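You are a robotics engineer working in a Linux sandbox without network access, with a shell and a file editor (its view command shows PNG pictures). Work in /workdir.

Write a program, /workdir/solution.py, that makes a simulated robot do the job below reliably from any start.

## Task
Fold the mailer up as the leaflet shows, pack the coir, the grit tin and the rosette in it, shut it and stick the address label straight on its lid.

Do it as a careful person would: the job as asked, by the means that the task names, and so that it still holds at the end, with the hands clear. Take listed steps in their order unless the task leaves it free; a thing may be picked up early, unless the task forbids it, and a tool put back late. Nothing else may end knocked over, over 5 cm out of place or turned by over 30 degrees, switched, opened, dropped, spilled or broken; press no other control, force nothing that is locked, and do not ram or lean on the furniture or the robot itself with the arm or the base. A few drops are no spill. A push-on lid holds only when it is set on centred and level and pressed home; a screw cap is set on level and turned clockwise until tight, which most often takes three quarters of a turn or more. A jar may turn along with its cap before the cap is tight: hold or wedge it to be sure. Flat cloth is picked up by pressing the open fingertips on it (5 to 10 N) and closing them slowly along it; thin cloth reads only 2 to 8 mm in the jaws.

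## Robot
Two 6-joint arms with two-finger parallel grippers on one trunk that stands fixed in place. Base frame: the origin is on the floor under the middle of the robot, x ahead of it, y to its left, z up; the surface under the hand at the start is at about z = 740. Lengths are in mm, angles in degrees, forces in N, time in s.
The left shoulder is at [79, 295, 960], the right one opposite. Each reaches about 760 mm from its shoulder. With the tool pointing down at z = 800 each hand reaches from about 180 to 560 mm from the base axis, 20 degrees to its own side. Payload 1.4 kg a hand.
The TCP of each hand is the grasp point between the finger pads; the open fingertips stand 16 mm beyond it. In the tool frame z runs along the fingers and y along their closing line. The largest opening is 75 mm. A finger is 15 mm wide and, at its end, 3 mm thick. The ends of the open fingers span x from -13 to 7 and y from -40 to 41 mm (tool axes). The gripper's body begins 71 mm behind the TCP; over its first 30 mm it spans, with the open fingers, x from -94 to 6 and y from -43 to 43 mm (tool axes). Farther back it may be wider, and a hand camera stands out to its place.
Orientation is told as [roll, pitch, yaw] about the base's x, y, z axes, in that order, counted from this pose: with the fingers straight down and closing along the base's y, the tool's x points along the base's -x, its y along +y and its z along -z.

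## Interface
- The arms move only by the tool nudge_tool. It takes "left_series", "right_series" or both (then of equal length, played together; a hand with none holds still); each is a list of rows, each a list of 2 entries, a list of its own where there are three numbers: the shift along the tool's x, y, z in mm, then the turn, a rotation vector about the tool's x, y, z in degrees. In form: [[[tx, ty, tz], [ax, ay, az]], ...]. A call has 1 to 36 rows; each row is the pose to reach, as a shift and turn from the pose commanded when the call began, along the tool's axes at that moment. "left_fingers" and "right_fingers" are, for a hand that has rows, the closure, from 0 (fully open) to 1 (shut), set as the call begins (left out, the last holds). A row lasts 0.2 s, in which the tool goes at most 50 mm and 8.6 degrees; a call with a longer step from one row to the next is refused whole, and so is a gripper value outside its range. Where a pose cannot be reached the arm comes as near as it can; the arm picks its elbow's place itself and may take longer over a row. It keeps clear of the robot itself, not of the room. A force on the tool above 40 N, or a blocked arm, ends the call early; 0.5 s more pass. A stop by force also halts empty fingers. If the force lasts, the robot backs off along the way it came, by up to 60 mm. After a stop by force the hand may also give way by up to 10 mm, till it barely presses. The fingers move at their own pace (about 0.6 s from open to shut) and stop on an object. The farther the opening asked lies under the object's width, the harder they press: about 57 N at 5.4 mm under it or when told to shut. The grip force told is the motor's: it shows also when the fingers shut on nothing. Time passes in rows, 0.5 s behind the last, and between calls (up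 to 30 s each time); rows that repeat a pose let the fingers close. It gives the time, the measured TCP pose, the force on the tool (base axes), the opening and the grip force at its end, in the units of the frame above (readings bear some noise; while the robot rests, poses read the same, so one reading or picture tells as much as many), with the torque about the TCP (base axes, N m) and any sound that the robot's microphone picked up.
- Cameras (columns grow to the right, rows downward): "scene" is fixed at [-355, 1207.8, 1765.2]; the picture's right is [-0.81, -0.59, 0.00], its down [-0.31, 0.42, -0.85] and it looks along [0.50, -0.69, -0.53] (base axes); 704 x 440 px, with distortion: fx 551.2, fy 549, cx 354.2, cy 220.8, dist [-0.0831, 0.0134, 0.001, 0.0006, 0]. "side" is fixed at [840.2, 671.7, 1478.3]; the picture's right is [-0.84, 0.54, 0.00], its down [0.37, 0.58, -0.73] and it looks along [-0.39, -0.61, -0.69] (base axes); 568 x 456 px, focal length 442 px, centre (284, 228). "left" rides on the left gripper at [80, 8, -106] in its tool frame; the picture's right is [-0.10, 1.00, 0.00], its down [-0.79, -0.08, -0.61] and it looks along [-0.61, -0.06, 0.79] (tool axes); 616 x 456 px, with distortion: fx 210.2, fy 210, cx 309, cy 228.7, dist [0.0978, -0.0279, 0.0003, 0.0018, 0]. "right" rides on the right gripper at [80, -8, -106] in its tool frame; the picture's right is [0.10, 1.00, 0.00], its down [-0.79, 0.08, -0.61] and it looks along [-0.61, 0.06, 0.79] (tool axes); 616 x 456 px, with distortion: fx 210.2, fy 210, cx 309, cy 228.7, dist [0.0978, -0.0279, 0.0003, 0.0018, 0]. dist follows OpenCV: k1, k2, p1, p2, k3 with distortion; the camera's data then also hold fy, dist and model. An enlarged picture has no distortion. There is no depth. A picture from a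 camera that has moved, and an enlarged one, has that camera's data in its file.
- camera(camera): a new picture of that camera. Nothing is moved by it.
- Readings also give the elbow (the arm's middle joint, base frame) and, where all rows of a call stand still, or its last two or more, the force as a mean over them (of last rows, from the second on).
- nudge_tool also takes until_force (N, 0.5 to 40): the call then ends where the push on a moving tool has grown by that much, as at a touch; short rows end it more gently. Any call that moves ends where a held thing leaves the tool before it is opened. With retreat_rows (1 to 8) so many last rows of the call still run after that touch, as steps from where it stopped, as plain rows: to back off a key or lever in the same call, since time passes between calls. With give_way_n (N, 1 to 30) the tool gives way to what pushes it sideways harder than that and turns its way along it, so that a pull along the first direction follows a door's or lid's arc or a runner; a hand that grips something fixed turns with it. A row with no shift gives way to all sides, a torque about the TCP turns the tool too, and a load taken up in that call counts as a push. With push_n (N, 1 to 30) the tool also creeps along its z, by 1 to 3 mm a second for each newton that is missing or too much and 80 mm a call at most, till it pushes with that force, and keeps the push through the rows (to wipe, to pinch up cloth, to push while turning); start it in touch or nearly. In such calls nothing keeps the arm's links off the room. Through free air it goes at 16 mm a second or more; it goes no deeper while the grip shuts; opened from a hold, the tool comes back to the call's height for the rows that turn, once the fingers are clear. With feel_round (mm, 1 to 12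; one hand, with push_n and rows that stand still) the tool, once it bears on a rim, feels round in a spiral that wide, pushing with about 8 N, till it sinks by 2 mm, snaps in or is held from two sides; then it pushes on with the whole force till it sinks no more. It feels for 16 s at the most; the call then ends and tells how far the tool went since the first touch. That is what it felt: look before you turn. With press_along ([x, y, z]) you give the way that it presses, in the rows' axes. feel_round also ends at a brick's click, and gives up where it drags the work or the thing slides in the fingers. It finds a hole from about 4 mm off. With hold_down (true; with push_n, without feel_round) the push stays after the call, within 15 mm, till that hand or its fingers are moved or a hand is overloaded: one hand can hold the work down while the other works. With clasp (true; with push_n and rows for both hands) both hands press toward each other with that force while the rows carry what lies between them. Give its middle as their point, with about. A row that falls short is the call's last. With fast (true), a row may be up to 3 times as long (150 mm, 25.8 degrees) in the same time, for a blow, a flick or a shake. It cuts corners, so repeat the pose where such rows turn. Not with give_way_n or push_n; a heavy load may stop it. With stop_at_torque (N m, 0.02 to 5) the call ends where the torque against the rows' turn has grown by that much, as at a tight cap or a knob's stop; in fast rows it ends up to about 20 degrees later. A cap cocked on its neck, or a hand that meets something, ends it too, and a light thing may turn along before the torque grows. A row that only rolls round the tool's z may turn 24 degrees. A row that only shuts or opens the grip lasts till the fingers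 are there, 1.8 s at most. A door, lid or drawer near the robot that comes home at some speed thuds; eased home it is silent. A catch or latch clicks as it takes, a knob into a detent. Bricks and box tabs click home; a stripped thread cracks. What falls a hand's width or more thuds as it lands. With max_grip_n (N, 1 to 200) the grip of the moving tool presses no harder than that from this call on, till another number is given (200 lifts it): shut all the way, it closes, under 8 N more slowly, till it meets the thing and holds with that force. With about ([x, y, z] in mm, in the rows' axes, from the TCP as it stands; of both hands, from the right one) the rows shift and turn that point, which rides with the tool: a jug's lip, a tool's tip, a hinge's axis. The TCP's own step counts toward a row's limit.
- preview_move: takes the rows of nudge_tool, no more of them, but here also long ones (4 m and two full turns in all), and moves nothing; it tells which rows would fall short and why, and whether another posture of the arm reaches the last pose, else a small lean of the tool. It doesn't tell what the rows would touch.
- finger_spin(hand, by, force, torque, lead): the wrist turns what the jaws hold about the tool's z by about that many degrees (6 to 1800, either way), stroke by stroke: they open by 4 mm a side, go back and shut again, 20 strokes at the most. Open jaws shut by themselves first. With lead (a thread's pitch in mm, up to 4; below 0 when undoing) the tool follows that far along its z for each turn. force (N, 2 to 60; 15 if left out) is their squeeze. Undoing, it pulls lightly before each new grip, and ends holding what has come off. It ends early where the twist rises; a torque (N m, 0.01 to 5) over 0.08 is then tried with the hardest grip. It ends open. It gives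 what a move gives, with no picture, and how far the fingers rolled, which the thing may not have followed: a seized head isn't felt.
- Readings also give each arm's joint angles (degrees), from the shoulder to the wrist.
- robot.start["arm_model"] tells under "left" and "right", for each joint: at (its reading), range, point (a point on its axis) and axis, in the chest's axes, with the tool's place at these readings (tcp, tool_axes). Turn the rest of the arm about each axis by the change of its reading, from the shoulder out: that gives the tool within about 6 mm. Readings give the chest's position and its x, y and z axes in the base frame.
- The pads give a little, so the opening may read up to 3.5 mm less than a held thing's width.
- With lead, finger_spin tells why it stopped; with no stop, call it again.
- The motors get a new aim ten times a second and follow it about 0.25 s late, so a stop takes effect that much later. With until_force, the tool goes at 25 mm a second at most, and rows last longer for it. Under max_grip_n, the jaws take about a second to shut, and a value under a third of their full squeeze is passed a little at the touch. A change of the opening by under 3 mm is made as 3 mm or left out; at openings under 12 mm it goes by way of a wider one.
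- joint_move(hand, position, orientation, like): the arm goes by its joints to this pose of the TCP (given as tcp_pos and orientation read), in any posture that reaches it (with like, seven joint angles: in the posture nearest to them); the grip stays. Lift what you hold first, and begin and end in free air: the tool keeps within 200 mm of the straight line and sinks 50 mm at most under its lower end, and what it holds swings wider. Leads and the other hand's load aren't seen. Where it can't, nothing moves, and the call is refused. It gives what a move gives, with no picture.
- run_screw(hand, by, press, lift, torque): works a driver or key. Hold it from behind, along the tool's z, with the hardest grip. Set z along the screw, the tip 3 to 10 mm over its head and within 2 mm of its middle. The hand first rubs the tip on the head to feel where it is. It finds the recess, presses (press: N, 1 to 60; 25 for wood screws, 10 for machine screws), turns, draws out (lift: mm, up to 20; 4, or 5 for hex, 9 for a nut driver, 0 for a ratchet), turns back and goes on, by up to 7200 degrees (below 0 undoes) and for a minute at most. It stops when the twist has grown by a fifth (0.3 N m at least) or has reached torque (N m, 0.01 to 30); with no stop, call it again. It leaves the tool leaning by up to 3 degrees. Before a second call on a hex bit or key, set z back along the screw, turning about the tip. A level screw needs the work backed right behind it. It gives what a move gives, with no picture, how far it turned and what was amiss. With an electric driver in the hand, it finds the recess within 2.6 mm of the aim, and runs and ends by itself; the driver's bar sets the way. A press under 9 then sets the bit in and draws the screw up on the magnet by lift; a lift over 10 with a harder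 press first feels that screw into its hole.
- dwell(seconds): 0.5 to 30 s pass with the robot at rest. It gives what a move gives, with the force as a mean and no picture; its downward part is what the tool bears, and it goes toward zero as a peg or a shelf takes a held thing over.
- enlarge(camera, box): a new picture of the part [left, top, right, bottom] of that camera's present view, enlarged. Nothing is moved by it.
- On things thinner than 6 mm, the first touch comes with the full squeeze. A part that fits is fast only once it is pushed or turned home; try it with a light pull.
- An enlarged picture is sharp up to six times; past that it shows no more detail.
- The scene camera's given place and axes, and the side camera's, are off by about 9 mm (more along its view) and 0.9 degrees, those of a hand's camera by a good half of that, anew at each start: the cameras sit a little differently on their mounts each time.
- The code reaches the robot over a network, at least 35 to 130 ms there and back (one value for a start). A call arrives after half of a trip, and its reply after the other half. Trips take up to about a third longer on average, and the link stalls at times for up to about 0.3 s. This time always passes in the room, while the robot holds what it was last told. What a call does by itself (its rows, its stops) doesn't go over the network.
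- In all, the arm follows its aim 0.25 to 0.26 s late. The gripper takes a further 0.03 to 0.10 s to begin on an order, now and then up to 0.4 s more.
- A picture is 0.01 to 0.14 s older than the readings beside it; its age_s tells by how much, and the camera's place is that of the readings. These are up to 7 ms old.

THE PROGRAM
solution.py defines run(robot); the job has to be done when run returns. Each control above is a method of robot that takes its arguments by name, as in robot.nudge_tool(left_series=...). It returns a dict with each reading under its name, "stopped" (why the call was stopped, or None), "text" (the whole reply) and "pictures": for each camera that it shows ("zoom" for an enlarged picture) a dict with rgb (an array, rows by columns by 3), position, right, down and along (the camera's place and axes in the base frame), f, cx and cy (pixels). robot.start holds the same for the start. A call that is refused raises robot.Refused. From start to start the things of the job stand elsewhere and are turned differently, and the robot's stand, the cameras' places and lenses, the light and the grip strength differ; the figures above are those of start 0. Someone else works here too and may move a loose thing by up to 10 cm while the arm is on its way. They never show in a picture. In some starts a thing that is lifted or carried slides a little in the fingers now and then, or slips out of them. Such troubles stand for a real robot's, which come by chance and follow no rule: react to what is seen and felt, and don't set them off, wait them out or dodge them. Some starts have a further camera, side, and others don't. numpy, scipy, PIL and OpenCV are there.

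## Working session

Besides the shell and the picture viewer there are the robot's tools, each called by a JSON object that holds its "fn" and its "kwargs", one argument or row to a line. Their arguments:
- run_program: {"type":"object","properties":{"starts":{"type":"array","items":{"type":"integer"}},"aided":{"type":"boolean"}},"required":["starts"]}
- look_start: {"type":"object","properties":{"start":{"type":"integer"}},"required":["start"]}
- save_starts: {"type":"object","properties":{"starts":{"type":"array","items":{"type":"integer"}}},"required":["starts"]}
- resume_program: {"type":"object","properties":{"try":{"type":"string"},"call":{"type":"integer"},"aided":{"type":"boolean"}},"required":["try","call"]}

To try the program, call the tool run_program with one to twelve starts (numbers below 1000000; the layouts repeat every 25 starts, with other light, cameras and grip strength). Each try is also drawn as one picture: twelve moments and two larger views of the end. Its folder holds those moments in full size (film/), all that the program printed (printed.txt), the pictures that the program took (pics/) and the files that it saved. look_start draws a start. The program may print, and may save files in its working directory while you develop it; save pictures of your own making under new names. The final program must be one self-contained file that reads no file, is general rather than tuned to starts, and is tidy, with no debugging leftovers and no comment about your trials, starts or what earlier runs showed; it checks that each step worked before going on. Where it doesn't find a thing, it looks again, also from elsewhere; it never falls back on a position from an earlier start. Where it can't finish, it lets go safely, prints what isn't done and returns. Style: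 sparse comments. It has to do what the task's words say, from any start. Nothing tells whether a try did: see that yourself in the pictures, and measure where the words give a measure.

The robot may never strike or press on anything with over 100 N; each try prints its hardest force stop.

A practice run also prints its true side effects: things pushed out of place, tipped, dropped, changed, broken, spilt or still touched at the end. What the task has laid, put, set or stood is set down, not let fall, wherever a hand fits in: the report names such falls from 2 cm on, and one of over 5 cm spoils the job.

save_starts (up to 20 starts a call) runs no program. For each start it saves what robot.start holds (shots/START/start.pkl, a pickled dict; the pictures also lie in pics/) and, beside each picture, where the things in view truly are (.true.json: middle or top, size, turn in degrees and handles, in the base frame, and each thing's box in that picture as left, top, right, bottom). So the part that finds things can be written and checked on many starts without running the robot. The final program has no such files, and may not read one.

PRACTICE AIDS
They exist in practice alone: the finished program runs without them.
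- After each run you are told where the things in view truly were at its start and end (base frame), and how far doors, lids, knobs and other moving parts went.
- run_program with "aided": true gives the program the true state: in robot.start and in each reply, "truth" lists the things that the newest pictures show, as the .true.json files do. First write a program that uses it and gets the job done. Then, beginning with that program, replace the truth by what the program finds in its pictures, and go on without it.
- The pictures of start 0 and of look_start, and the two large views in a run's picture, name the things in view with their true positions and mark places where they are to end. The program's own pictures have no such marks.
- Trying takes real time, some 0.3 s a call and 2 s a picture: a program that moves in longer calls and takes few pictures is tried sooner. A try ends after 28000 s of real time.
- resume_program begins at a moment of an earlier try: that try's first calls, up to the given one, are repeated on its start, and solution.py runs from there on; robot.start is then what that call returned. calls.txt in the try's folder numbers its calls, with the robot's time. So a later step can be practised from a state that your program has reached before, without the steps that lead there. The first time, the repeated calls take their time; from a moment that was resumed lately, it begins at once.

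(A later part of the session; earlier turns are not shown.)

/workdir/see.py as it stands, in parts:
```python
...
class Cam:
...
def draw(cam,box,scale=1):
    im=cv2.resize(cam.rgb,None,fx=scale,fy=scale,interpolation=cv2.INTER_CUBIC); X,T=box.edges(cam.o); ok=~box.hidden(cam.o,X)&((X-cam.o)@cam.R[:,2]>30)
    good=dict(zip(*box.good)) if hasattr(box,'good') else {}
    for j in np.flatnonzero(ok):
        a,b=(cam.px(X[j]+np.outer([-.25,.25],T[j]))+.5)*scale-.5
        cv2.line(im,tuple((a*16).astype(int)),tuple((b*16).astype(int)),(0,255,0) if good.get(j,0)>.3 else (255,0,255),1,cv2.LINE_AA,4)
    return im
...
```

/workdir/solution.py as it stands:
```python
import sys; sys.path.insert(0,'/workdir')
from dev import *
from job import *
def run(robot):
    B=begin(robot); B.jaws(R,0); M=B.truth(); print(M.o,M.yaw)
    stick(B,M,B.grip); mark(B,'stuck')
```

View /workdir/v/a.png

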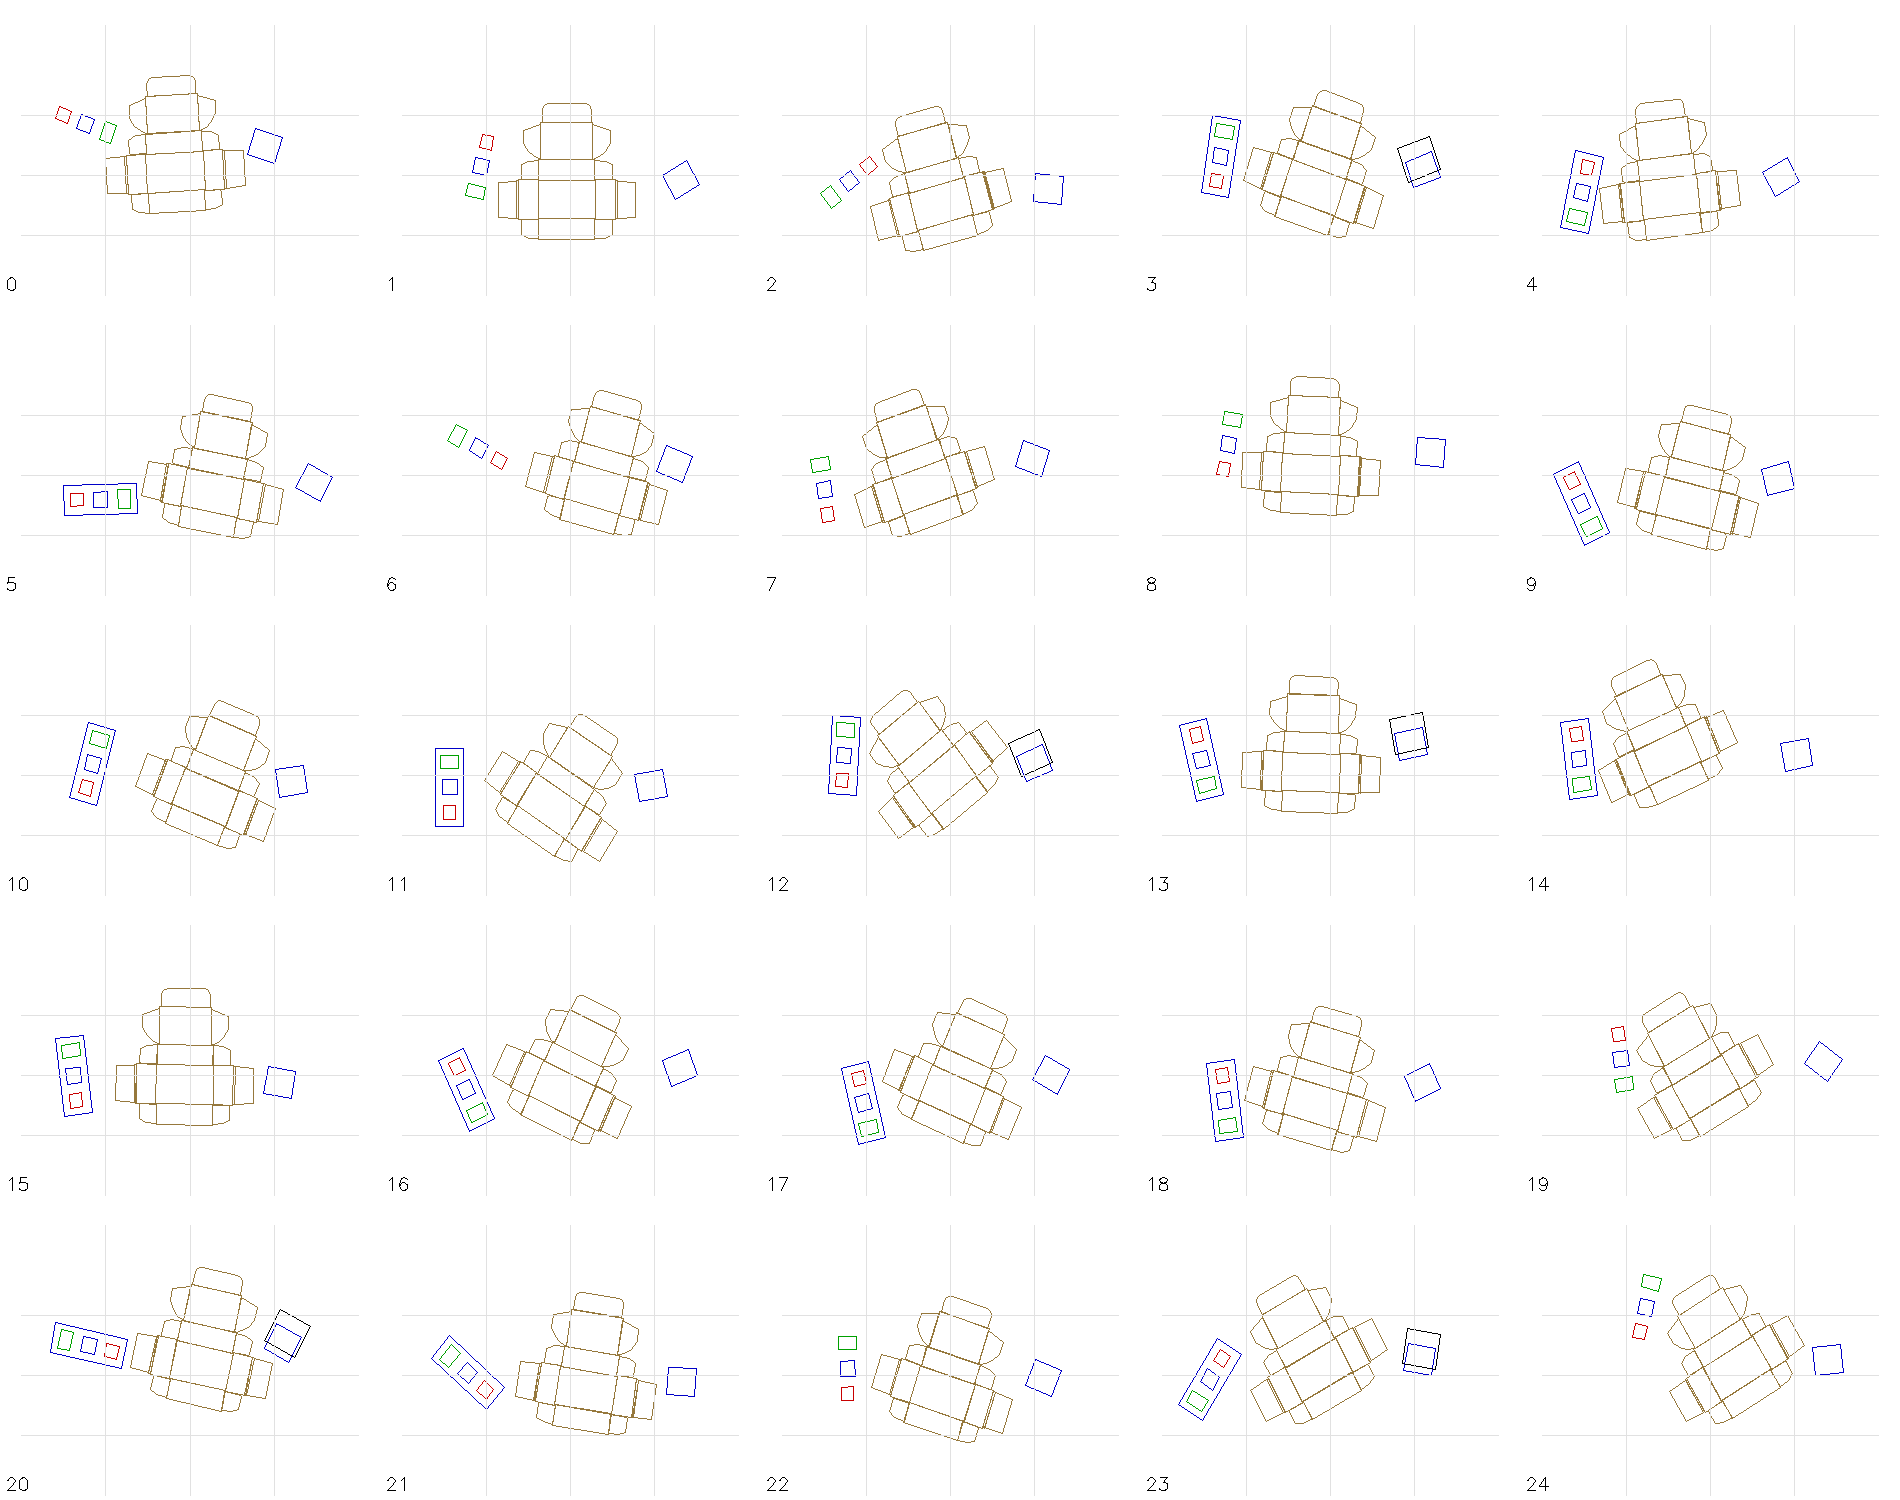

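```bash
cd /workdir && ls runs/139_start15 | head -20; ls runs | tail -45 | tr '\n' ' '; cat core.py | head -60
```

```text
a20.png
a50.png
a60.png
a70.png
calls.txt
film
film.png
log.txt
pics
printed.txt
solution.py
097_start15 098_start15 099_start15 100_start15 101_start15 102_start15 102_start3 102_start8 103_start15 104_start15 105_start15 106_start15 107_start15 108_start15 109_start15 110_start15 111_start15 112_start15 113_start15 114_start15 115_start15 116_start15 117_start15 118_start15 119_start15 120_start15 121_start15 122_start15 123_start15 124_start15 125_start13 126_start13 127_start13 128_start13 129_start13 130_start15 131_start13 132_start15 133_start13 134_start13 135_start15 136_start15 137_start15 138_start15 139_start15 import sys, os
import numpy as np, cv2
from PIL import Image
from scipy.spatial.transform import Rotation as Rot
np.set_printoptions(precision=1,suppress=True,linewidth=170)
from lib0 import R0,ori2R,R2ori,rv,logR,unit,sd,cd,SG,LIM,fk,ik,toolR,KP,tolog,extra,proj,CAM
L,R='left','right'
OTHER={L:R,R:L}
UP=np.array([0,0,1.]); TIP=np.array([1,0,16.]); EDGE=np.array([7,0,16.])
def vec(*v): return np.array(v,float)
def lean(ta=0,tb=0):
    "direction from the fingertip to the wrist for a lean away from the robot (ta) and outward (tb)"
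    return unit([np.tan(np.radians(ta)),np.tan(np.radians(tb)),1])
def slant(el,az):
    "the same from an elevation and an azimuth counted from outward toward the lid"
    return vec(cd(el)*sd(az),cd(el)*cd(az),sd(el))
class Frame:
    def __init__(s,x,y,yaw,z=740.):
        s.o=vec(x,y,z); s.yaw=yaw; s.R=rv([0,0,yaw])
    def axes(s,h): return s.R*[1,SG[h],1]
    def __call__(s,h,tip,up=UP,cam=(-1,0,0),at=TIP,pad=None):
        A=s.axes(h); T=toolR(-A@up,A@vec(*cam)); p=s.o+A@vec(*tip)-T@at
        if pad is not None:
            d=A@vec(*pad); p=p-T[:,1]*np.sign(T[:,1]@d)*np.linalg.norm(d)
        return p,T
    def local(s,h,X): return s.axes(h).T@(X-s.o)
class Bot:
    def __init__(s,robot):
        s.r=robot; s.last=robot.start; s.cmd={}; s.th={}; s.pressed={}; s.note(robot.start)
        for h in SG: s.sync(h)
    def note(s,r):
        if 'left_tcp_pos' in r: s.last=r
        for t in r.get('truth',[]): s.th[t['name']]=t
        s.fresh={t['name'] for t in r.get('truth',[])}
        return r
    def pose(s,h): return np.array(s.last[h+'_tcp_pos']),ori2R(s.last[h+'_orientation'])
    def tip(s,h,at=TIP): p,T=s.pose(h); return p+T@at
    def F(s,h): return np.array(s.last.get(h+'_mean force',s.last[h+'_wrist_force']))
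    def width(s,h): return s.last[h+'_grip_width']
    def sync(s,*hs):
        for h in hs: s.cmd[h]=s.pose(h)
    def level(s,*hs):
        for h in hs: s.cmd[h]=(np.r_[s.cmd[h][0][:2],s.pose(h)[0][2]],s.cmd[h][1])
    def send(s,rows,jaws={},**kw):
        N=len(next(iter(rows.values())))
        for i in range(0,N,36):
            a=dict(kw)
            for h in rows:
                p0,T0=s.cmd[h]
                a[h+'_series']=[[(T0.T@(p-p0)).round(3).tolist(),logR(T0.T@T).round(3).tolist()] for p,T in rows[h][i:i+36]]
                if h in jaws: a[h+'_fingers']=1-jaws[h]/75
                if 'along' in kw: a['press_along']=(T0.T@unit(a.pop('along'))).round(4).tolist()
            r=s.note(s.r.nudge_tool(**a))
            for h in rows: s.cmd[h]=rows[h][i:i+36][-1]
            if 'out of reach' in r['text']: print('  SHORT',extra(r)[0][:5],extra(r)[0][64:170]); s.sync(*rows); break
            if r['stopped']:
                print('  STOP',r['stopped'][:120]); s.sync(*rows); break
        return r
    def go(s,ways,jaws={},step=25,turn=6,rest=0,**kw):
        ways={h:[s.cmd[h]]+(w if isinstance(w,list) else [w]) for h,w in ways.items()}
```

```bash
cd /workdir && for n in 104 105 106 107 108 109 110; do echo "--- $n"; head -c 1500 runs/${n}_*/log.txt | cut -c1-130 | head -8; done
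```

```text
--- 104
--- 105
tilted r [-15 200 150] F [ 4 -4  1] w0 out=? top=? inn=6 fe=? be=? fro=89 bac=90 M 2 -1 r1 t6
near r [-16 276  18] F [0 0 4] w0 out=? top=0 inn=6 fe=? be=? fro=89 bac=90 M 2 -1 r1 t6
under r [-14 225  37] F [ 0  5 -5] w0 out=2 top=8 inn=18 fe=? be=? fro=89 bac=90 M 4 8 r1 t4
up r [-15 198  67] F [ 3  1 -6] w0 out=17 top=21 inn=27 fe=83 be=? fro=? bac=90 M 3 2 r2 t0
== x /171 t=358
up r [-18 167  90] F [-1  3 -5] w0 out=27 top=41 inn=27 fe=83 be=82 fro=? bac=89 M 1 -1 r0 t0
up r [-17 133 102] F [-2  5  5] w0 out=50 top=43 inn=25 fe=84 be=86 fro=? bac=? M 0 -1 r0 t0
open r [-16 128  90] F [-1  0  4] w74 out=72 top=35 inn=20 fe=87 be=88 fro=? bac=? M 0 -1 r0 t0
--- 106
  ALL front 91 | back 91 | left back ear 76 | left wing 5 | right back ear -27 | right inner 6 | M [380.2  56.2] -2
L l [ 88 199 145] F [-7 -2 -1] w0 out=1 top=0 inn=6 fe=1 be=-27 fro=91 bac=91 M 0 0 r0 t0
R r [-73  77  33] F [ 1  3 28] w2 out=1 top=0 inn=6 fe=1 be=-27 fro=91 bac=91 M 0 0 r0 t0
over l [  3 105  14] F [0 0 2] w46 out=-0 top=0 inn=13 fe=83 be=76 fro=91 bac=91 M 0 0 r0 t0
shut l [  2 101  12] F [-2  1  1] w2 out=-0 top=0 inn=13 fe=90 be=91 fro=91 bac=91 M 0 0 r0 t0
free r [-92  90 117] F [ 0 -1 -4] w30 out=? top=? inn=? fe=1 be=? fro=91 bac=91 M -8 -5 r-4 t0
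behind r [100 121  36] F [ 9 -2 -4] w0 be=-27 bac=91 fro=91 M -6 -4 r-4 t0
0 r [ 59 133  36] F [ 6 -1 -3] w0 be=-0 bac=? fro=? M -6 -4 r-4 t0
--- 107
over l [  3 105  14] F [0 0 2] w46 out=-0 top=0 inn=13 fe=83 be=76 fro=91 bac=91 M 0 0 r0 t0
shut l [  2 101  12] F [-2  1  1] w2 out=-0 top=0 inn=13 fe=90 be=91 fro=91 bac=91 M 0 0 r0 t0
free r [-92  90 117] F [-1 -1 -4] w30 out=? top=? inn=? fe=1 be=? fro=91 bac=91 M -8 -5 r-4 t0
towed l [  4 105  12] F [ 4 -3  0] w2 fro=91 bac=91 M 4 0 r1 t0
behind r [101 123  35] F [11 -2 -3] w0 be=-27 bac=? fro=91 M 0 1 r0 t0
0 r [ 59 135  35] F [ 8 -2 -4] w0 be=13 bac=? fro=? M -1 1 r0 t0
60 r [ 28 121  35] F [ 5  0 -4] w0 be=62 bac=? fro=? M -1 1 r-1 t0
120 r [27 83 41] F [-5  5  2] w0 be=118 bac=91 fro=? M 1 3 r0 t0
--- 108
over l [  2 106  12] F [-3  1  3] w46 out=-0 top=0 inn=13 fe=83 be=76 fro=91 bac=91 M 0 0 r0 t0
shut l [  3 100  12] F [1 1 4] w2 out=-0 top=0 inn=13 fe=91 be=91 fro=91 bac=90 M 0 0 r0 t0
free r [-92  90 117] F [-1 -1 -4] w30 out=? top=? inn=? fe=1 be=? fro=91 bac=90 M -8 -5 r-5 t0
towed l [  4 103  12] F [ 3 -3  0] w2 fro=91 bac=90 M 4 -3 r1 t0
behind r [102 124  34] F [11 -4 -4] w0 be=-26 bac=? fro=91 M 0 1 r1 t0
0 r [ 59 135  35] F [ 8 -2 -3] w0 be=15 bac=? fro=? M -1 1 r0 t0
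60 r [ 28 121  35] F [ 5  0 -4] w0 be=62 bac=? fro=? M -1 1 r0 t0
120 r [28 83 40] F [-5  4  2] w0 be=115 bac=90 fro=? M 1 3 r1 t0
--- 109
--- 110
over l [  2 106  12] F [-3  1  3] w46 out=-0 top=0 inn=13 fe=83 be=76 fro=91 bac=91 M 0 0 r0 t0
shut l [  3 100  12] F [-2  2  2] w2 out=-0 top=0 inn=13 fe=91 be=91 fro=91 bac=90 M 0 0 r0 t0
free r [-91  90 117] F [-1  0 -3] w30 out=? top=? inn=? fe=1 be=? fro=91 bac=90 M -8 -5 r-4 t0
towed l [  4 104  13] F [ 3 -3  2] w2 fro=91 bac=90 M 5 -2 r2 t0
behind r [ 99 121  36] F [10 -3 -4] w0 be=-25 bac=? fro=91 M 1 1 r0 t0
in r [66 59 45] F [-6  3  2] w0 be=160 bac=90 fro=90 M 9 9 r4 t0
off r [25 98 95] F [ 1 -1 -4] w0 be=83 bac=? fro=90 M 8 9 r4 t0
behind r [-92 151  40] F [0 1 3] w0 fe=1 fro=90 bac=? M 0 0 r0 t0
```

```bash
cd /workdir && for n in 094 097 099 100 103 106 110 112 115; do echo "--- $n"; sed -n '3,40p' runs/${n}_*/solution.py | grep -v '^import\|^from' | cut -c1-230; done; grep -l "flatten\|carry" runs/*/solution.py | tr '\n' ' '
```

```text
--- 094
def run(robot):
    tolog(); B=Bot(robot); B.pic('scene'); M=B.truth(); h=L
    def s(t):
        B.st(M,t,h,h+' outer wall',h+' wall top',h+' inner wall',h+' front ear',h+' back ear','front wall','back wall',at=TIP)
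        e=[e for e in extra(B.last) if 'stop' not in e]
        if e: print('    ',e)
    def look(n):
        p,T=B.pose(R); X=T.T@(B.truth().o+B.truth().R@(0,97,15)-p); hzoom(B,R,X,70,n)
    S=lambda *a,**k: side_pose(M,h,*a,ta=-29,**k)
    s('start'); stand_back(B,M,h)
    B.go({h:[S(200,140,20),S(266,50,26),S(266,25,26)]},{h:0}); B.go({h:S(266,12,26)},step=5,rest=1); B.settle({h:S(264,4,26)}); s('near')
    B.go({h:[S(*v) for v in [(242,3,26,0,(-3,0)),(240,20,26,0,(-3,1)),(235,38,26,0,(-3,1)),(222,56,28,0,(-2,1)),(205,74,30,0,(-2,1)),(180,92,32,0,(-1,1)),(145,112,35,0,(-2,0)),(106,122,40,0,(-3,0))]]},step=8,rest=1); s('up')
    B.go({h:S(106,124,45,75,(-3,0))},{h:75},rest=1); s('open')
    for v in [(72,108,45,75,(-3,-2)),(54,74,45,75,(0,-4))]:
        B.go({h:S(*v)},step=8,rest=1); s(v[:2])
    for w,tb in [(60,36),(45,27),(30,16),(18,6),(0,0)]:
        B.go({h:S(105,24,tb,max(w,10),(-4,0),1)},{h:w},rest=2,max_grip_n=30); s(w)
    look('s1')
    B.go({h:S(100,24,0,0)},{h:40},rest=2,max_grip_n=200); s('open'); look('s2')
--- 097
def run(robot):
    tolog(); B=Bot(robot); B.pic('scene'); M=B.truth()
    s=watch(B,M,R)
    B.go({R:M(R,(-90,150,130),lean(-10,12),heading(-90))})
    front_ear(B,M,R,91); back_ear(B,M,R,wall=91); B.zoom('scene',M.o+(0,-30,40),100,'s1')
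    M=B.truth(); side_wall(B,M,R); s=watch(B,M,R); B.zoom('scene',M.o+(0,-30,40),100,'s2')
    B.shift({R:[0*UP]*3},{R:0},max_grip_n=200); s('hard')
    B.go({R:side_pose(M,R,100,24,0,ta=-29)},{R:40},rest=2); s('open'); B.zoom('scene',M.o+(0,-30,40),100,'s3')
--- 099
def run(robot):
    tolog(); B=Bot(robot); B.pic('scene'); M=B.truth()
    s=watch(B,M,L)
    g=B.give(R,UP*24); B.shift({R:[g/2,g,g]}); s('eased',R)
    B.turn(R,M.R@(0,1,0),-2,TIP+(0,0,35)); s('eased',R)
    M=B.truth(); s=watch(B,M,L)
    hold_ears(B,M,L)
    B.shift({R:[UP*z for z in (0,0,0)]},{R:30}); s('R open',R)
    B.shift({R:[UP*z for z in (15,30,50,70,70)]}); s('R up',R)
    M=B.truth()
    print([B.th['mailer '+n]['now'] for n in ('front wall','back wall')])
    B.go({R:M(R,(-90,150,130),lean(-10,12),heading(-90))})
    front_ear(B,M,R,91); back_ear(B,M,R,wall=91); B.zoom('scene',M.o+(0,-30,40),100,'s1')
    B.shift({L:[vec(0,y,1) for y in (10,20,30,40,50,50)]}); B.pic('scene'); M=B.truth()
    side_wall(B,M,R,6); s=watch(B,M,R); B.zoom('scene',M.o+(0,-30,40),100,'s2')
    B.shift({R:[0*UP]*3},{R:0},max_grip_n=200); s('hard')
    B.go({R:side_pose(M,R,100,24,0,ta=-29)},{R:40},rest=2); s('open'); B.zoom('scene',M.o+(0,-30,40),100,'s3')
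--- 100
def run(robot):
    tolog(); B=Bot(robot); B.pic('scene'); M=B.truth()
    B.go({R:M(R,(-90,150,130),lean(-10,12),heading(-90))},rest=1); B.settle({R:B.cmd[R]})
    front_ear(B,M,R,91); back_ear(B,M,R,wall=91); B.zoom('scene',M.o+(0,-30,40),100,'s1')
    B.shift({L:[vec(0,y,1) for y in (10,20,30,40,40)]}); B.pic('scene'); M=B.truth()
    side_wall(B,M,R,6); s=watch(B,M,R); B.zoom('scene',M.o+(0,-30,40),100,'s2')
    B.shift({R:[0*UP]*3},{R:0},max_grip_n=200); s('hard')
    B.go({R:side_pose(M,R,100,24,0,ta=-29)},{R:40},rest=2); s('open'); B.zoom('scene',M.o+(0,-30,40),100,'s3')
--- 103
def run(robot):
    B=begin(robot); B.n=150
    B.err,d,w=pickle.load(open('/workdir/v/err15.pkl','rb')); Q=rv(w); c=vec(368,19,740); B.gauge=Q,c+d-Q@c; B.sync(L,R)
    B.pic('scene'); M=B.truth(); B.all(); s=side_watch(B,M,R); s('L',L); s('R')
    back_ear(B,M,R,-30,89); front_ear(B,M,R,89); B.all()
    B.zoom('scene',M.o+(0,0,40),130,'s1'); B.pic(R,'s2'); B.pic(L,'s3')
    mark(B,'x')
--- 106
def run(robot):
    B=begin(robot); B.n=140
    B.err,d,w=pickle.load(open('/workdir/v/err15.pkl','rb')); Q=rv(w); c=vec(368,19,740); B.gauge=Q,c+d-Q@c; B.sync(L,R)
    B.pic('scene'); M=B.truth(); B.all(); s=side_watch(B,M,R); s('L',L); s('R')
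    hold_ears(B,M,L); B.jaws(R,30); B.shift({R:[UP*z for z in (20,40,60,80,100,100)]}); B.sync(R); s('free')
    back_ear(B,M,R,-30,89); M=B.truth(); front_ear(B,M,R,89); B.all(); M=B.truth()
    B.go({R:[M(R,(-40,140,150),lean(-15,15),-130),side_pose(M,R,200,150,20)]})
    raise_side(B,M,R); mark(B,'x'); M=B.truth(); roll(B,M,R); B.all(); B.pic(R,'s4')
    mark(B,'x')
--- 110
def run(robot):
    B=begin(robot); B.n=140
    B.err,d,w=pickle.load(open('/workdir/v/err15.pkl','rb')); Q=rv(w); c=vec(368,19,740); B.gauge=Q,c+d-Q@c; B.sync(L,R)
    B.pic('scene'); M=B.truth(); s=side_watch(B,M,R)
    hold_ears(B,M,L); B.jaws(R,30); B.shift({R:[UP*z for z in (20,40,60,80,100,100)]}); B.sync(R); s('free')
    tow(B,L,B.truth(),Frame(385,92,0)); M=B.truth()
    back_ear(B,M,R,-30,89); M=B.truth(); B.keep(R,'be'); front_ear(B,M,R,89); B.keep(R,'fe'); B.all(); M=B.truth()
    B.go({R:[M(R,(-40,140,150),lean(-15,15),-130),side_pose(M,R,200,150,20)]}); mark(B,'x')
    raise_side(B,M,R); mark(B,'x'); M=B.truth(); roll(B,M,R); B.all(); B.pic(R,'s4')
    mark(B,'x')
--- 112
def run(robot):
    B=begin(robot); M=B.truth(); seat(B,M,R); B.keep(R,'seated'); M=B.truth(); hold_side(B,M,R); let_go(B,M,L); B.all(); B.keep(L,'letgo')
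    tow(B,R,B.truth(),Frame(385,70,0)); M=B.truth(); mark(B,'x')
    raise_side(B,M,L); M=B.truth(); roll(B,M,L); seat(B,B.truth(),L); B.keep(L,'seated'); let_go(B,M,R); B.all()
    mark(B,'x')
--- 115
def run(robot):
    B=begin(robot); M=B.truth(); h=L
    s=side_watch(B,M,h); S=lambda b,z,**k: side_pose(M,h,b,z,0,ahead=-25,a=-5,**k)
    B.go({h:[S(100,100),S(100,48)]},{h:26},rest=1); B.settle(h); s('over')
    B.jaws(h,0,rows=6,max_grip_n=12); s('shut'); print(B.last['left_grasp_force'])
    for z in (44,38,30,22):
        B.go({h:S(100,z)},step=3,rest=1); s(z)
    B.jaws(h,26,max_grip_n=200); s('open')
    seat(B,M,h)
    B.all()
runs/035_start15/solution.py runs/036_start15/solution.py runs/041_start15/solution.py runs/042_start15/solution.py runs/074_start15/solution.py runs/075_start15/solution.py runs/076_start15/solution.py runs/077_start15/solution.py runs/078_start15/solution.py runs/080_start15/solution.py 
```

```bash
cd /workdir && for n in 074 078 080 081 082 083 084 085 086 087; do echo "--- $n"; sed -n '3,40p' runs/${n}_*/solution.py | grep -v '^import\|^from' | cut -c1-200 | head -12; done; cut -c1-120 runs/080_*/log.txt; sed -n 60,124p core.py | grep -n "def \(feel\|hold\|unhold\|settle\|turn\|give\)" -A7 | cut -c1-200 | head -50
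```

```text
--- 074
def run(robot):
    tolog(); B=Bot(robot); B.pic('scene'); M=B.truth()
    wing_pry(B,M); M=B.truth(); pinch_wing(B,M); carry(B,M); B.pic('scene'); B.all()
--- 078
def run(robot):
    tolog(); B=Bot(robot)
    drag(B,B.truth(),Frame(372,62,0)); park(B,R)
    front_pry(B,B.truth()); side_pry(B,B.truth(),L); park(B,L); side_pry(B,B.truth(),R); B.all()
    drag(B,B.truth(),Frame(325,70,2)); park(B,R)
    wing_pry(B,B.truth()); M=B.truth(); pinch_wing(B,M); M=carry(B,M); flatten(B,M); park(B,L,R); B.pic('scene'); B.all()
--- 080
def run(robot):
    tolog(); B=Bot(robot)
    drag(B,B.truth(),Frame(372,72,0)); park(B,R)
    front_pry(B,B.truth()); side_pry(B,B.truth(),L); park(B,L); side_pry(B,B.truth(),R); B.all()
    if B.th['mailer right inner wall']['now']<10: side_pry(B,B.truth(),R)
    drag(B,B.truth(),Frame(325,75,2)); park(B,R)
    wing_pry(B,B.truth()); M=B.truth(); pinch_wing(B,M); M=carry(B,M); flatten(B,M); park(B,L,R); B.pic('scene'); B.all()
    front_push(B,B.truth()); park(B,L,R); B.pic('scene'); B.all()
--- 081
def run(robot):
    tolog(); B=Bot(robot); B.pic('scene'); M=B.truth()
    front_grip(B,M,R); B.all()
    B.zoom('scene',M.o+(0,0,40),130,'s1'); B.zoom('side',M.o+(0,0,40),130,'s2')
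--- 082
def run(robot):
    tolog(); B=Bot(robot); B.pic('scene'); M=B.truth()
    front_grip(B,M,R); B.all()
    B.zoom('scene',M.o+(0,0,40),130,'s1'); B.zoom('side',M.o+(0,0,40),130,'s2')
--- 083
def run(robot):
    tolog(); B=Bot(robot); B.pic('scene'); M=B.truth()
    B.go({L:(vec(300,330,930),R0)})
    front_grip(B,M,R); T=Frame(380,60,0); tow(B,R,B.truth(),T); tow(B,R,B.truth(),T); B.hold(R,18); B.st(T,'held',R,'front wall',at=TIP); B.all()
    M=B.truth(); front_ear(B,M,L); back_ear(B,M,L)
    B.zoom('scene',M.o+(0,0,40),130,'s1'); B.zoom('side',M.o+(0,0,40),130,'s2')
--- 084
def run(robot):
    tolog(); B=Bot(robot); B.pic('scene'); M=B.truth()
    B.go({L:(vec(300,330,930),R0)})
    front_grip(B,M,R); T=Frame(380,60,0); tow(B,R,B.truth(),T); tow(B,R,B.truth(),T); B.hold(R,18); B.st(T,'held',R,'front wall',at=TIP); B.all()
    M=B.truth(); front_ear(B,M,L); back_ear(B,M,L)
    B.zoom('scene',M.o+(0,0,40),130,'s1'); B.zoom('side',M.o+(0,0,40),130,'s2')
    B.all()
--- 085
def run(robot):
    tolog(); B=Bot(robot); B.pic('scene'); M=B.truth()
    B.go({L:(vec(300,330,930),R0)})
    front_grip(B,M,R); T=Frame(380,60,0); tow(B,R,B.truth(),T); tow(B,R,B.truth(),T); B.hold(R,18); B.st(T,'held',R,'front wall',at=TIP); B.all()
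    M=B.truth(); front_ear(B,M,L); back_ear(B,M,L)
    B.zoom('scene',M.o+(0,0,40),130,'s1'); B.zoom('side',M.o+(0,0,40),130,'s2')
    B.all()
--- 086
def run(robot):
    tolog(); B=Bot(robot); B.pic('scene'); M=B.truth()
    B.go({L:(vec(300,330,930),R0)})
    front_grip(B,M,R); T=Frame(380,60,0); tow(B,R,B.truth(),T); B.hold(R,18); B.st(T,'held',R,'front wall',at=TIP); B.all()
    front_ear(B,B.truth(),L); back_ear(B,B.truth(),L)
    B.zoom('scene',T.o+(0,0,40),130,'s1'); B.zoom('side',T.o+(0,0,40),130,'s2'); B.all()
--- 087
def run(robot):
    tolog(); B=Bot(robot); B.pic('scene'); M=B.truth()
    B.turn(R,M.R@(0,1,0),20,TIP+(0,0,44),step=3); B.st(M,'tilted',R,'front wall',at=TIP)
    side_wall(B,B.truth(),L); B.all()
drag l [  8. 118.   1.] F [ 3. -6.  8.] w0 oF7  u [1 4] M -4 -26 1 r-1 t0
drag l [  9. 132.   1.] F [ 4. -7.  8.] w0 oF9  u [1 5] M -3 -15 1 r-1 t0
up l [ 11. 144.  65.] F [ 0.  0. -3.] w0 oF-2  u [0 0] M -3 -13 2 r-1 t0
down l [-109.   25.    3.] F [-0.  0. 10.] w75 oF0 fw=0 u [-5  6] M 0 0 2 r0 t0
slid l [-93.  26.   3.] F [-6.  3.  6.] w75 oF0 fw=0 u [-3  6] M 0 0 2 r0 t0
eased l [-93.  26.   3.] F [-0. -2.  4.] w75 oF0 fw=0 u [-3  6] M 0 0 2 r0 t0
pressed l [-94.  27.   2.] F [-2.  0. 24.] w75 oF-0 fw=0 u [-3  6] M 0 0 2 r0 t0
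 -0.06 0.07 0.09 1.03  STOP stopped in row 1 (left hand): the force on the tool passed its limit at 40 N (the readings a
shut l [-93.  26.   1.] F [-3.  1.  5.] w72 oF-1 fw=0 u [-1  6] M 0 0 2 r0 t0
roll l [-93.  25.  23.] F [ 5. -3. 28.] w72 oF-1 fw=0 u [35  6] M 0 0 1 r0 t0
open l [-93.  25.  24.] F [ 5. -3. 28.] w72 oF-0 fw=0 u [35  6] M 0 0 1 r0 t0
off l [-103.   26.   42.] F [ 5. -3. -3.] w74 oF-1 fw=0 u [33  6] M -2 1 2 r0 t0
down l [-37. 223.   2.] F [-2. -1. 11.] w73 oF0 low=0 lwt=0 liw=-0 u [-5  5] M 0 0 2 r0 t0
slid l [-38. 206.   1.] F [0. 2. 8.] w74 oF-0 low=-0 lwt=0 liw=-0 u [-5  3] M 0 -5 2 r1 t0
eased l [-38. 206.   1.] F [-1.  0.  6.] w74 oF-1 low=-0 lwt=0 liw=-0 u [-5  3] M 0 -5 2 r1 t0
pressed l [-39. 206.   0.] F [-1.  0. 23.] w73 oF-0 low=-0 lwt=0 liw=-0 u [-4  3] M 0 -5 2 r1 t0
 -0.03 0.06 0.33 1.01shut l [-39. 205.  -1.] F [ 0.  8. 24.] w72 oF-0 low=-0 lwt=0 liw=0 u [-4  1] M 0 -6 2 r1 t0
roll l [-38. 203.  25.] F [ 0. -6. 29.] w71 oF-1 low=-0 lwt=4 liw=38 u [ -5 -39] M -1 -6 2 r1 t0
  SHORT left  (row 1: the arm can't take that pose from this posture; short by 0.0 mm and 4.0 degrees)
open l [-35. 205.  32.] F [ 0. -1.  2.] w75 oF0 low=-0 lwt=0 liw=14 u [ -6 -40] M -2 -6 2 r1 t0
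off l [-35. 213.  47.] F [ 3. -2. -2.] w75 oF-0 low=0 lwt=-0 liw=14 u [ -6 -39] M -2 -4 2 r1 t0
down r [-32. 222.   3.] F [-3. -2. 11.] w75 oF-1 row=-0 rwt=0 riw=-0 u [-6  5] M 0 0 2 r0 t0
slid r [-34. 207.   2.] F [-4. -6.  6.] w75 oF-1 row=-0 rwt=-0 riw=0 u [-5  3] M 0 2 2 r0 t0
eased r [-33. 207.   2.] F [1. 0. 6.] w75 oF-1 row=-0 rwt=-0 riw=0 u [-5  3] M 0 2 2 r0 t0
pressed r [-34. 208.  -0.] F [ 1. -1. 23.] w75 oF-1 row=-0 rwt=-0 riw=0 u [-5  3] M 0 2 2 r0 t0
 -0.00 0.71shut r [-35. 206.  -0.] F [ 3. -4. 25.] w68 oF-1 row=-0 rwt=-1 riw=1 u [-5  3] M 0 1 2 r0 t0
roll r [-37. 202.  16.] F [ 1.  5. 26.] w67 oF-1 row=-0 rwt=1 riw=37 u [ -4 -35] M -6 1 2 r1 t0
open r [-36. 205.  18.] F [ 4.  8. 27.] w74 oF-1 row=-0 rwt=-2 riw=12 u [ -5 -36] M -6 1 2 r1 t0
off r [-35. 215.  36.] F [ 3.  5. -2.] w75 oF-0 row=0 rwt=-2 riw=12 u [ -5 -33] M -6 -4 2 r1 t0
  ALL right inner wall 12 | left inner wall 14 | M [359.0, 52.0, 742.0] 1.0 0
drag l [ 26. 124.   1.] F [ 5. -3.  7.] w0 oF9  u [-3  3] M 20 -16 1 r-1 t0
drag l [  9. 135.   1.] F [ 6. -4.  7.] w0 oF8  u [-3  3] M 7 -7 1 r0 t0
up l [ -4. 140.  67.] F [-1.  0. -3.] w0 oF-4  u [1 0] M 6 -6 2 r0 t0
down l [203. 129.   1.] F [-2. -0. 10.] w75 oF-0 llw=0 l=0 u [-15   5] M 0 0 2 r0 t0
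slid l [204. 116.   0.] F [-8.  5.  5.] w75 oF-0 llw=0 l=0 u [-15   2] M 0 0 2 r0 t0
eased l [204. 117.   0.] F [ 3. -0.  8.] w75 oF0 llw=0 l=0 u [-15   3] M 0 0 2 r0 t0
pressed l [203. 118.  -3.] F [-4.  1. 22.] w75 oF-0 llw=0 l=0 u [-15   2] M 0 0 2 r0 t0
 -0.07 0.03 0.41 0.94shut l [203. 115.  -3.] F [-2.  6. 25.] w70 oF-1 llw=0 l=0 u [-15   1] M 0 0 2 r0 t0
  STOP stopped in row 14 (left hand): the force on the tool passed its limit at 40 N (the readings are from after the st
roll l [208. 116.  25.] F [-8.  4.  4.] w55 oF-1 llw=40 l=0 u [-17 -37] M -1 0 2 r0 t0
open l [208. 123.  31.] F [ 1. -1.  6.] w74 oF0 llw=6 l=0 u [-17 -39] M -1 -1 2 r-1 t0
off l [207. 135.  58.] F [10. -5. -2.] w75 oF0 llw=12 l=0 u [-17 -37] M -1 -1 2 r-1 t0
set l [192. 156.  24.] F [-10.  -2.   4.] w46 oF-1 llw=12 l=0 bw=-0 u [ 1 55] M 0 0 2 r0 t0
  STOP stopped in row 5 (left hand): the force on the tool passed its limit at 40 N (the readings are from after the sto
in l [195. 145.  27.] F [-12.  -4.   4.] w46 oF-0 llw=12 l=0 bw=-0 u [ 0 54] M 0 0 2 r0 t0
shut l [186. 126.  18.] F [ 7.  2. -4.] w0 oF-1 llw=12 l=0 bw=-0 u [ 1 54] M 0 0 2 r0 t0
held l [186. 126.  18.] F [ 4.  0. -2.] w0 oF26 llw=12 l=0 bw=-0 lbe=0 u [ 1 54] M 0 0 1 r0 t0
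rest l [141. 132. 100.] F [-4. -3.  2.] w0 oF24 llw=13 l=? bw=-0 lbe=0 u [-1 67] M 0 0 1 r0 t0
free l [140. 132. 100.] F [-2. -0.  2.] w0 oF-4 llw=13 l=? bw=0 lbe=0 u [-1 67] M 2 1 1 r0 t0
moved l [134. 132.  96.] F [ 6.  2. -2.] w0 oF2 llw=13 l=-0 bw=0 lbe=? u [-1 67] M -78 1 1 r0 t0
held l [136. 132.  97.] F [ 6.  3. -2.] w0 oF21 llw=13 l=-0 bw=0 lbe=0 u [-1 67] M -78 1 1 r0 t0
106 l [ 26. 138. 106.] F [ 5.  2. -3.] w0 oF20 llw=13 l=-0 bw=0 lbe=0 u [-7 59] M -78 1 1 r0 t0
free l [ 26. 138. 106.] F [ 5.  3. -1.] w0 oF-4 llw=13 l=? bw=0 lbe=0 u [-8 59] M -76 1 1 r0 t0
away l [ 26. 138. 106.] F [ 5.  2. -2.] w0 oF-3 llw=13 l=? bw=0 lbe=0 u [-7 59] M -76 1 1 r0 t0
  SHORT left   (row 10: joint 6 at its end (1 is at the shoulder); short by 6.0 mm and 3.0 degrees)
142 l [-31. 138.  67.] F [0. 0. 3.] w0 oF-1 llw=13 l=? bw=0 lbe=0 u [-19  56] M -76 1 1 r0 t0
on l [-28. 138.  69.] F [0. 1. 1.] w0 oF1 llw=? l=? bw=0 lbe=0 u [-19  56] M -76 1 1 r0 t0
on r [20. 51. 58.] F [-8. -7.  1.] w0 oF1 bw=0 l=? rbe=0 u [7 5] M 0 0 1 r0 t0
  SHORT left  (row 6: joint 6 at its end (1 is at the shoulder); short by 6.0 mm and 0.0 degrees)
142 r [14. 53. 48.] F [ 2.  2. -0.] w0 oF-4 bw=0 l=? rbe=0 u [7 4] M 0 0 1 r0 t0
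  SHORT left  (row 4: joint 6 at its end (1 is at the shoulder); short by 6.0 mm and 1.0 degrees)
156 r [ 5. 52. 36.] F [ 8.  8. -2.] w0 oF-3 bw=0 l=? rbe=0 u [8 4] M 0 0 1 r0 t0
  SHORT left  (row 3: joint 6 at its end (1 is at the shoulder); short by 6.0 mm and 0.0 degrees)
167 r [-0. 51. 27.] F [ 6.  4. -2.] w0 oF0 bw=0 l=? rbe=0 u [8 5] M 0 0 1 r0 t0
  SHORT left  (row 2: joint 6 at its end (1 is at the shoulder); short by 5.0 mm and 0.0 degrees)
173 r [-4. 52. 19.] F [ 6.  6. -3.] w0 oF-4 bw=0 l=? rbe=0 u [7 5] M 0 0 1 r0 t0
  SHORT left  (row 2: joint 6 at its end (1 is at the shoulder); short by 6.0 mm and 0.0 degrees)
178 r [-5. 49. 16.] F [2. 1. 1.] w0 oF-4 bw=0 l=? rbe=0 u [7 5] M 0 0 1 r0 t0
bent l [-78. 139.  78.] F [-3. -1.  2.] w0 oF1 llw=? l=? bw=0 lbe=? u [-10  58] M -76 1 1 r0 t0
bent r [-4. 48. 15.] F [1. 0. 1.] w0 oF2 bw=0 l=? rbe=0 u [7 5] M 0 0 1 r0 t0
  SHORT left  (row 7: joint 6 at its end (1 is at the shoulder); short by 3.0 mm and 1.0 degrees)
eased l [-102.  138.   71.] F [ 2.  1. -3.] w0 oF-3 llw=? l=? bw=0 lbe=? u [-16  57] M -76 1 1 r0 t0
off l [-102.  138.   71.] F [ 2.  2. -3.] w0 oF-1 llw=? l=? bw=? lbe=0 u [-16  57] M -76 1 1 r0 t0
up l [ -7. 135. 121.] F [-6. -2.  0.] w0 oF-0 llw=13 l=? bw=? lbe=0 u [ 0 57] M -76 1 1 r0 t0
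off l [ -6. 172. 146.] F [-6. -3.  0.] w36 oF-1 llw=13 l=? bw=? lbe=0 u [ 0 57] M -76 1 1 r0 t0
  ALL right inner wall 12 | left inner wall 14 | M [334.0, 69.0, 741.0] 1.0 0
  SHORT left   (row 18: the arm would meet the robot's body; short by 6.0 mm and 0.0 degrees)
12:    def settle(s,goals,tries=2,tol=1.2):
13-        for i in range(tries):
14-            e={h:g[0]-s.pose(h)[0] for h,g in goals.items()}
15-            if max(np.linalg.norm(v) for v in e.values())<tol: break
16-            s.shift({h:[v*min(.8,12/np.linalg.norm(v))]*2 for h,v in e.items()})
17-        for h,g in goals.items(): s.cmd[h]=(np.array(g[0]),s.cmd[h][1])
18:    def turn(s,h,axis,angle,at,step=3,jaws={},rest=1,**kw):
19-        p,T=s.cmd[h]; c=p+T@at; n=int(abs(angle)/step)+1
20-        Rs=[rv(axis*angle*min(1,i/n)) for i in range(1,n+1+rest)]
21-        return s.send({h:[(c+Q@(p-c),Q@T) for Q in Rs]},jaws,**kw)
22:    def give(s,h,F,at=TIP):
23-        "command shift that makes a fingertip push with the force F"
24-        P,A,T=fk(h,np.array(s.last[h+'_joint angles'])[[0,1,3,4,5,6]])
25-        J=np.cross(A,(P[6]+T@at-P[:6])/1000).T
26-        return 1000*J@((J.T@vec(*F))/KP)
27:    def feel(s,h,force=8):
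28-        "lowers the hand till it stands on something"
29-        for rows in (5,3,3,3,3,3):
30-            z=s.tip(h)[2]; s.shift({h:[0*UP]*rows},push_n=force,along=-UP)
31-            if z-s.tip(h)[2]<1 or s.F(h)[2]>force+1: return True
32:    def hold(s,h,force=22,brace=0*UP):
33-        s.feel(h); s.pressed[h]=0*UP; more=force-8
34-        for i in range(3):
35-            g=s.give(h,-UP*more+brace*(i==0)); n=int(np.linalg.norm(g)/8)+1; s.pressed[h]=s.pressed[h]+g
36-            s.shift({h:[g*min(1,i/n) for i in range(1,n+2)]})
37-            more=force+2-s.F(h)[2]
38-            if more<5: break
39:    def unhold(s,h,up=50*UP):
40-        g=s.pressed.pop(h,0*UP); s.shift({h:[-g/2,-g,-g]+[-g+up*i/3 for i in (1,2,3,3)]}); s.sync(h)
41-    # development aids
42-    def pic(s,cam,name=None):
43-        p=s.note(s.r.camera(camera=cam))['pictures'][cam]
44-        if name: Image.fromarray(p['rgb']).save(name+'.png')
45-        return p
46-    def zoom(s,cam,X,w,name):
```

```bash
cd /workdir && ls keep && python3 - <<'EOF'
import pickle,glob
from see import *
from PIL import Image
import dev
p=pickle.load(open('shots/15/start.pkl','rb'))
ims=[]
for f in sorted(glob.glob('keep/*.pkl')):
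    h,rgb,o,Q,box,fresh=pickle.load(open(f,'rb'))
    pic=dict(p['pictures'][h],rgb=rgb); cam=Cam(pic); cam.o,cam.R=o,Q
    ims.append(cv2.resize(draw(cam,box,1),(462,342),interpolation=cv2.INTER_AREA)); cv2.putText(ims[-1],f[5:-4],(5,15),0,.5,(0,0,255))
ims=ims[-12:]
while len(ims)%4: ims.append(ims[0]*0)
Image.fromarray(np.vstack([np.hstack(ims[i:i+4]) for i in range(0,len(ims),4)])).save('v/a.png')
EOF
```

```text
108333_be.pkl
108347_fe.pkl
108353_tilted.pkl
108370_raised.pkl
110333_be.pkl
110347_fe.pkl
110353_tilted.pkl
110371_raised.pkl
112401_seated.pkl
112410_letgo.pkl
112415_tilted.pkl
112432_raised.pkl
112469_seated.pkl
113453_seated.pkl
118599_wing.pkl
```

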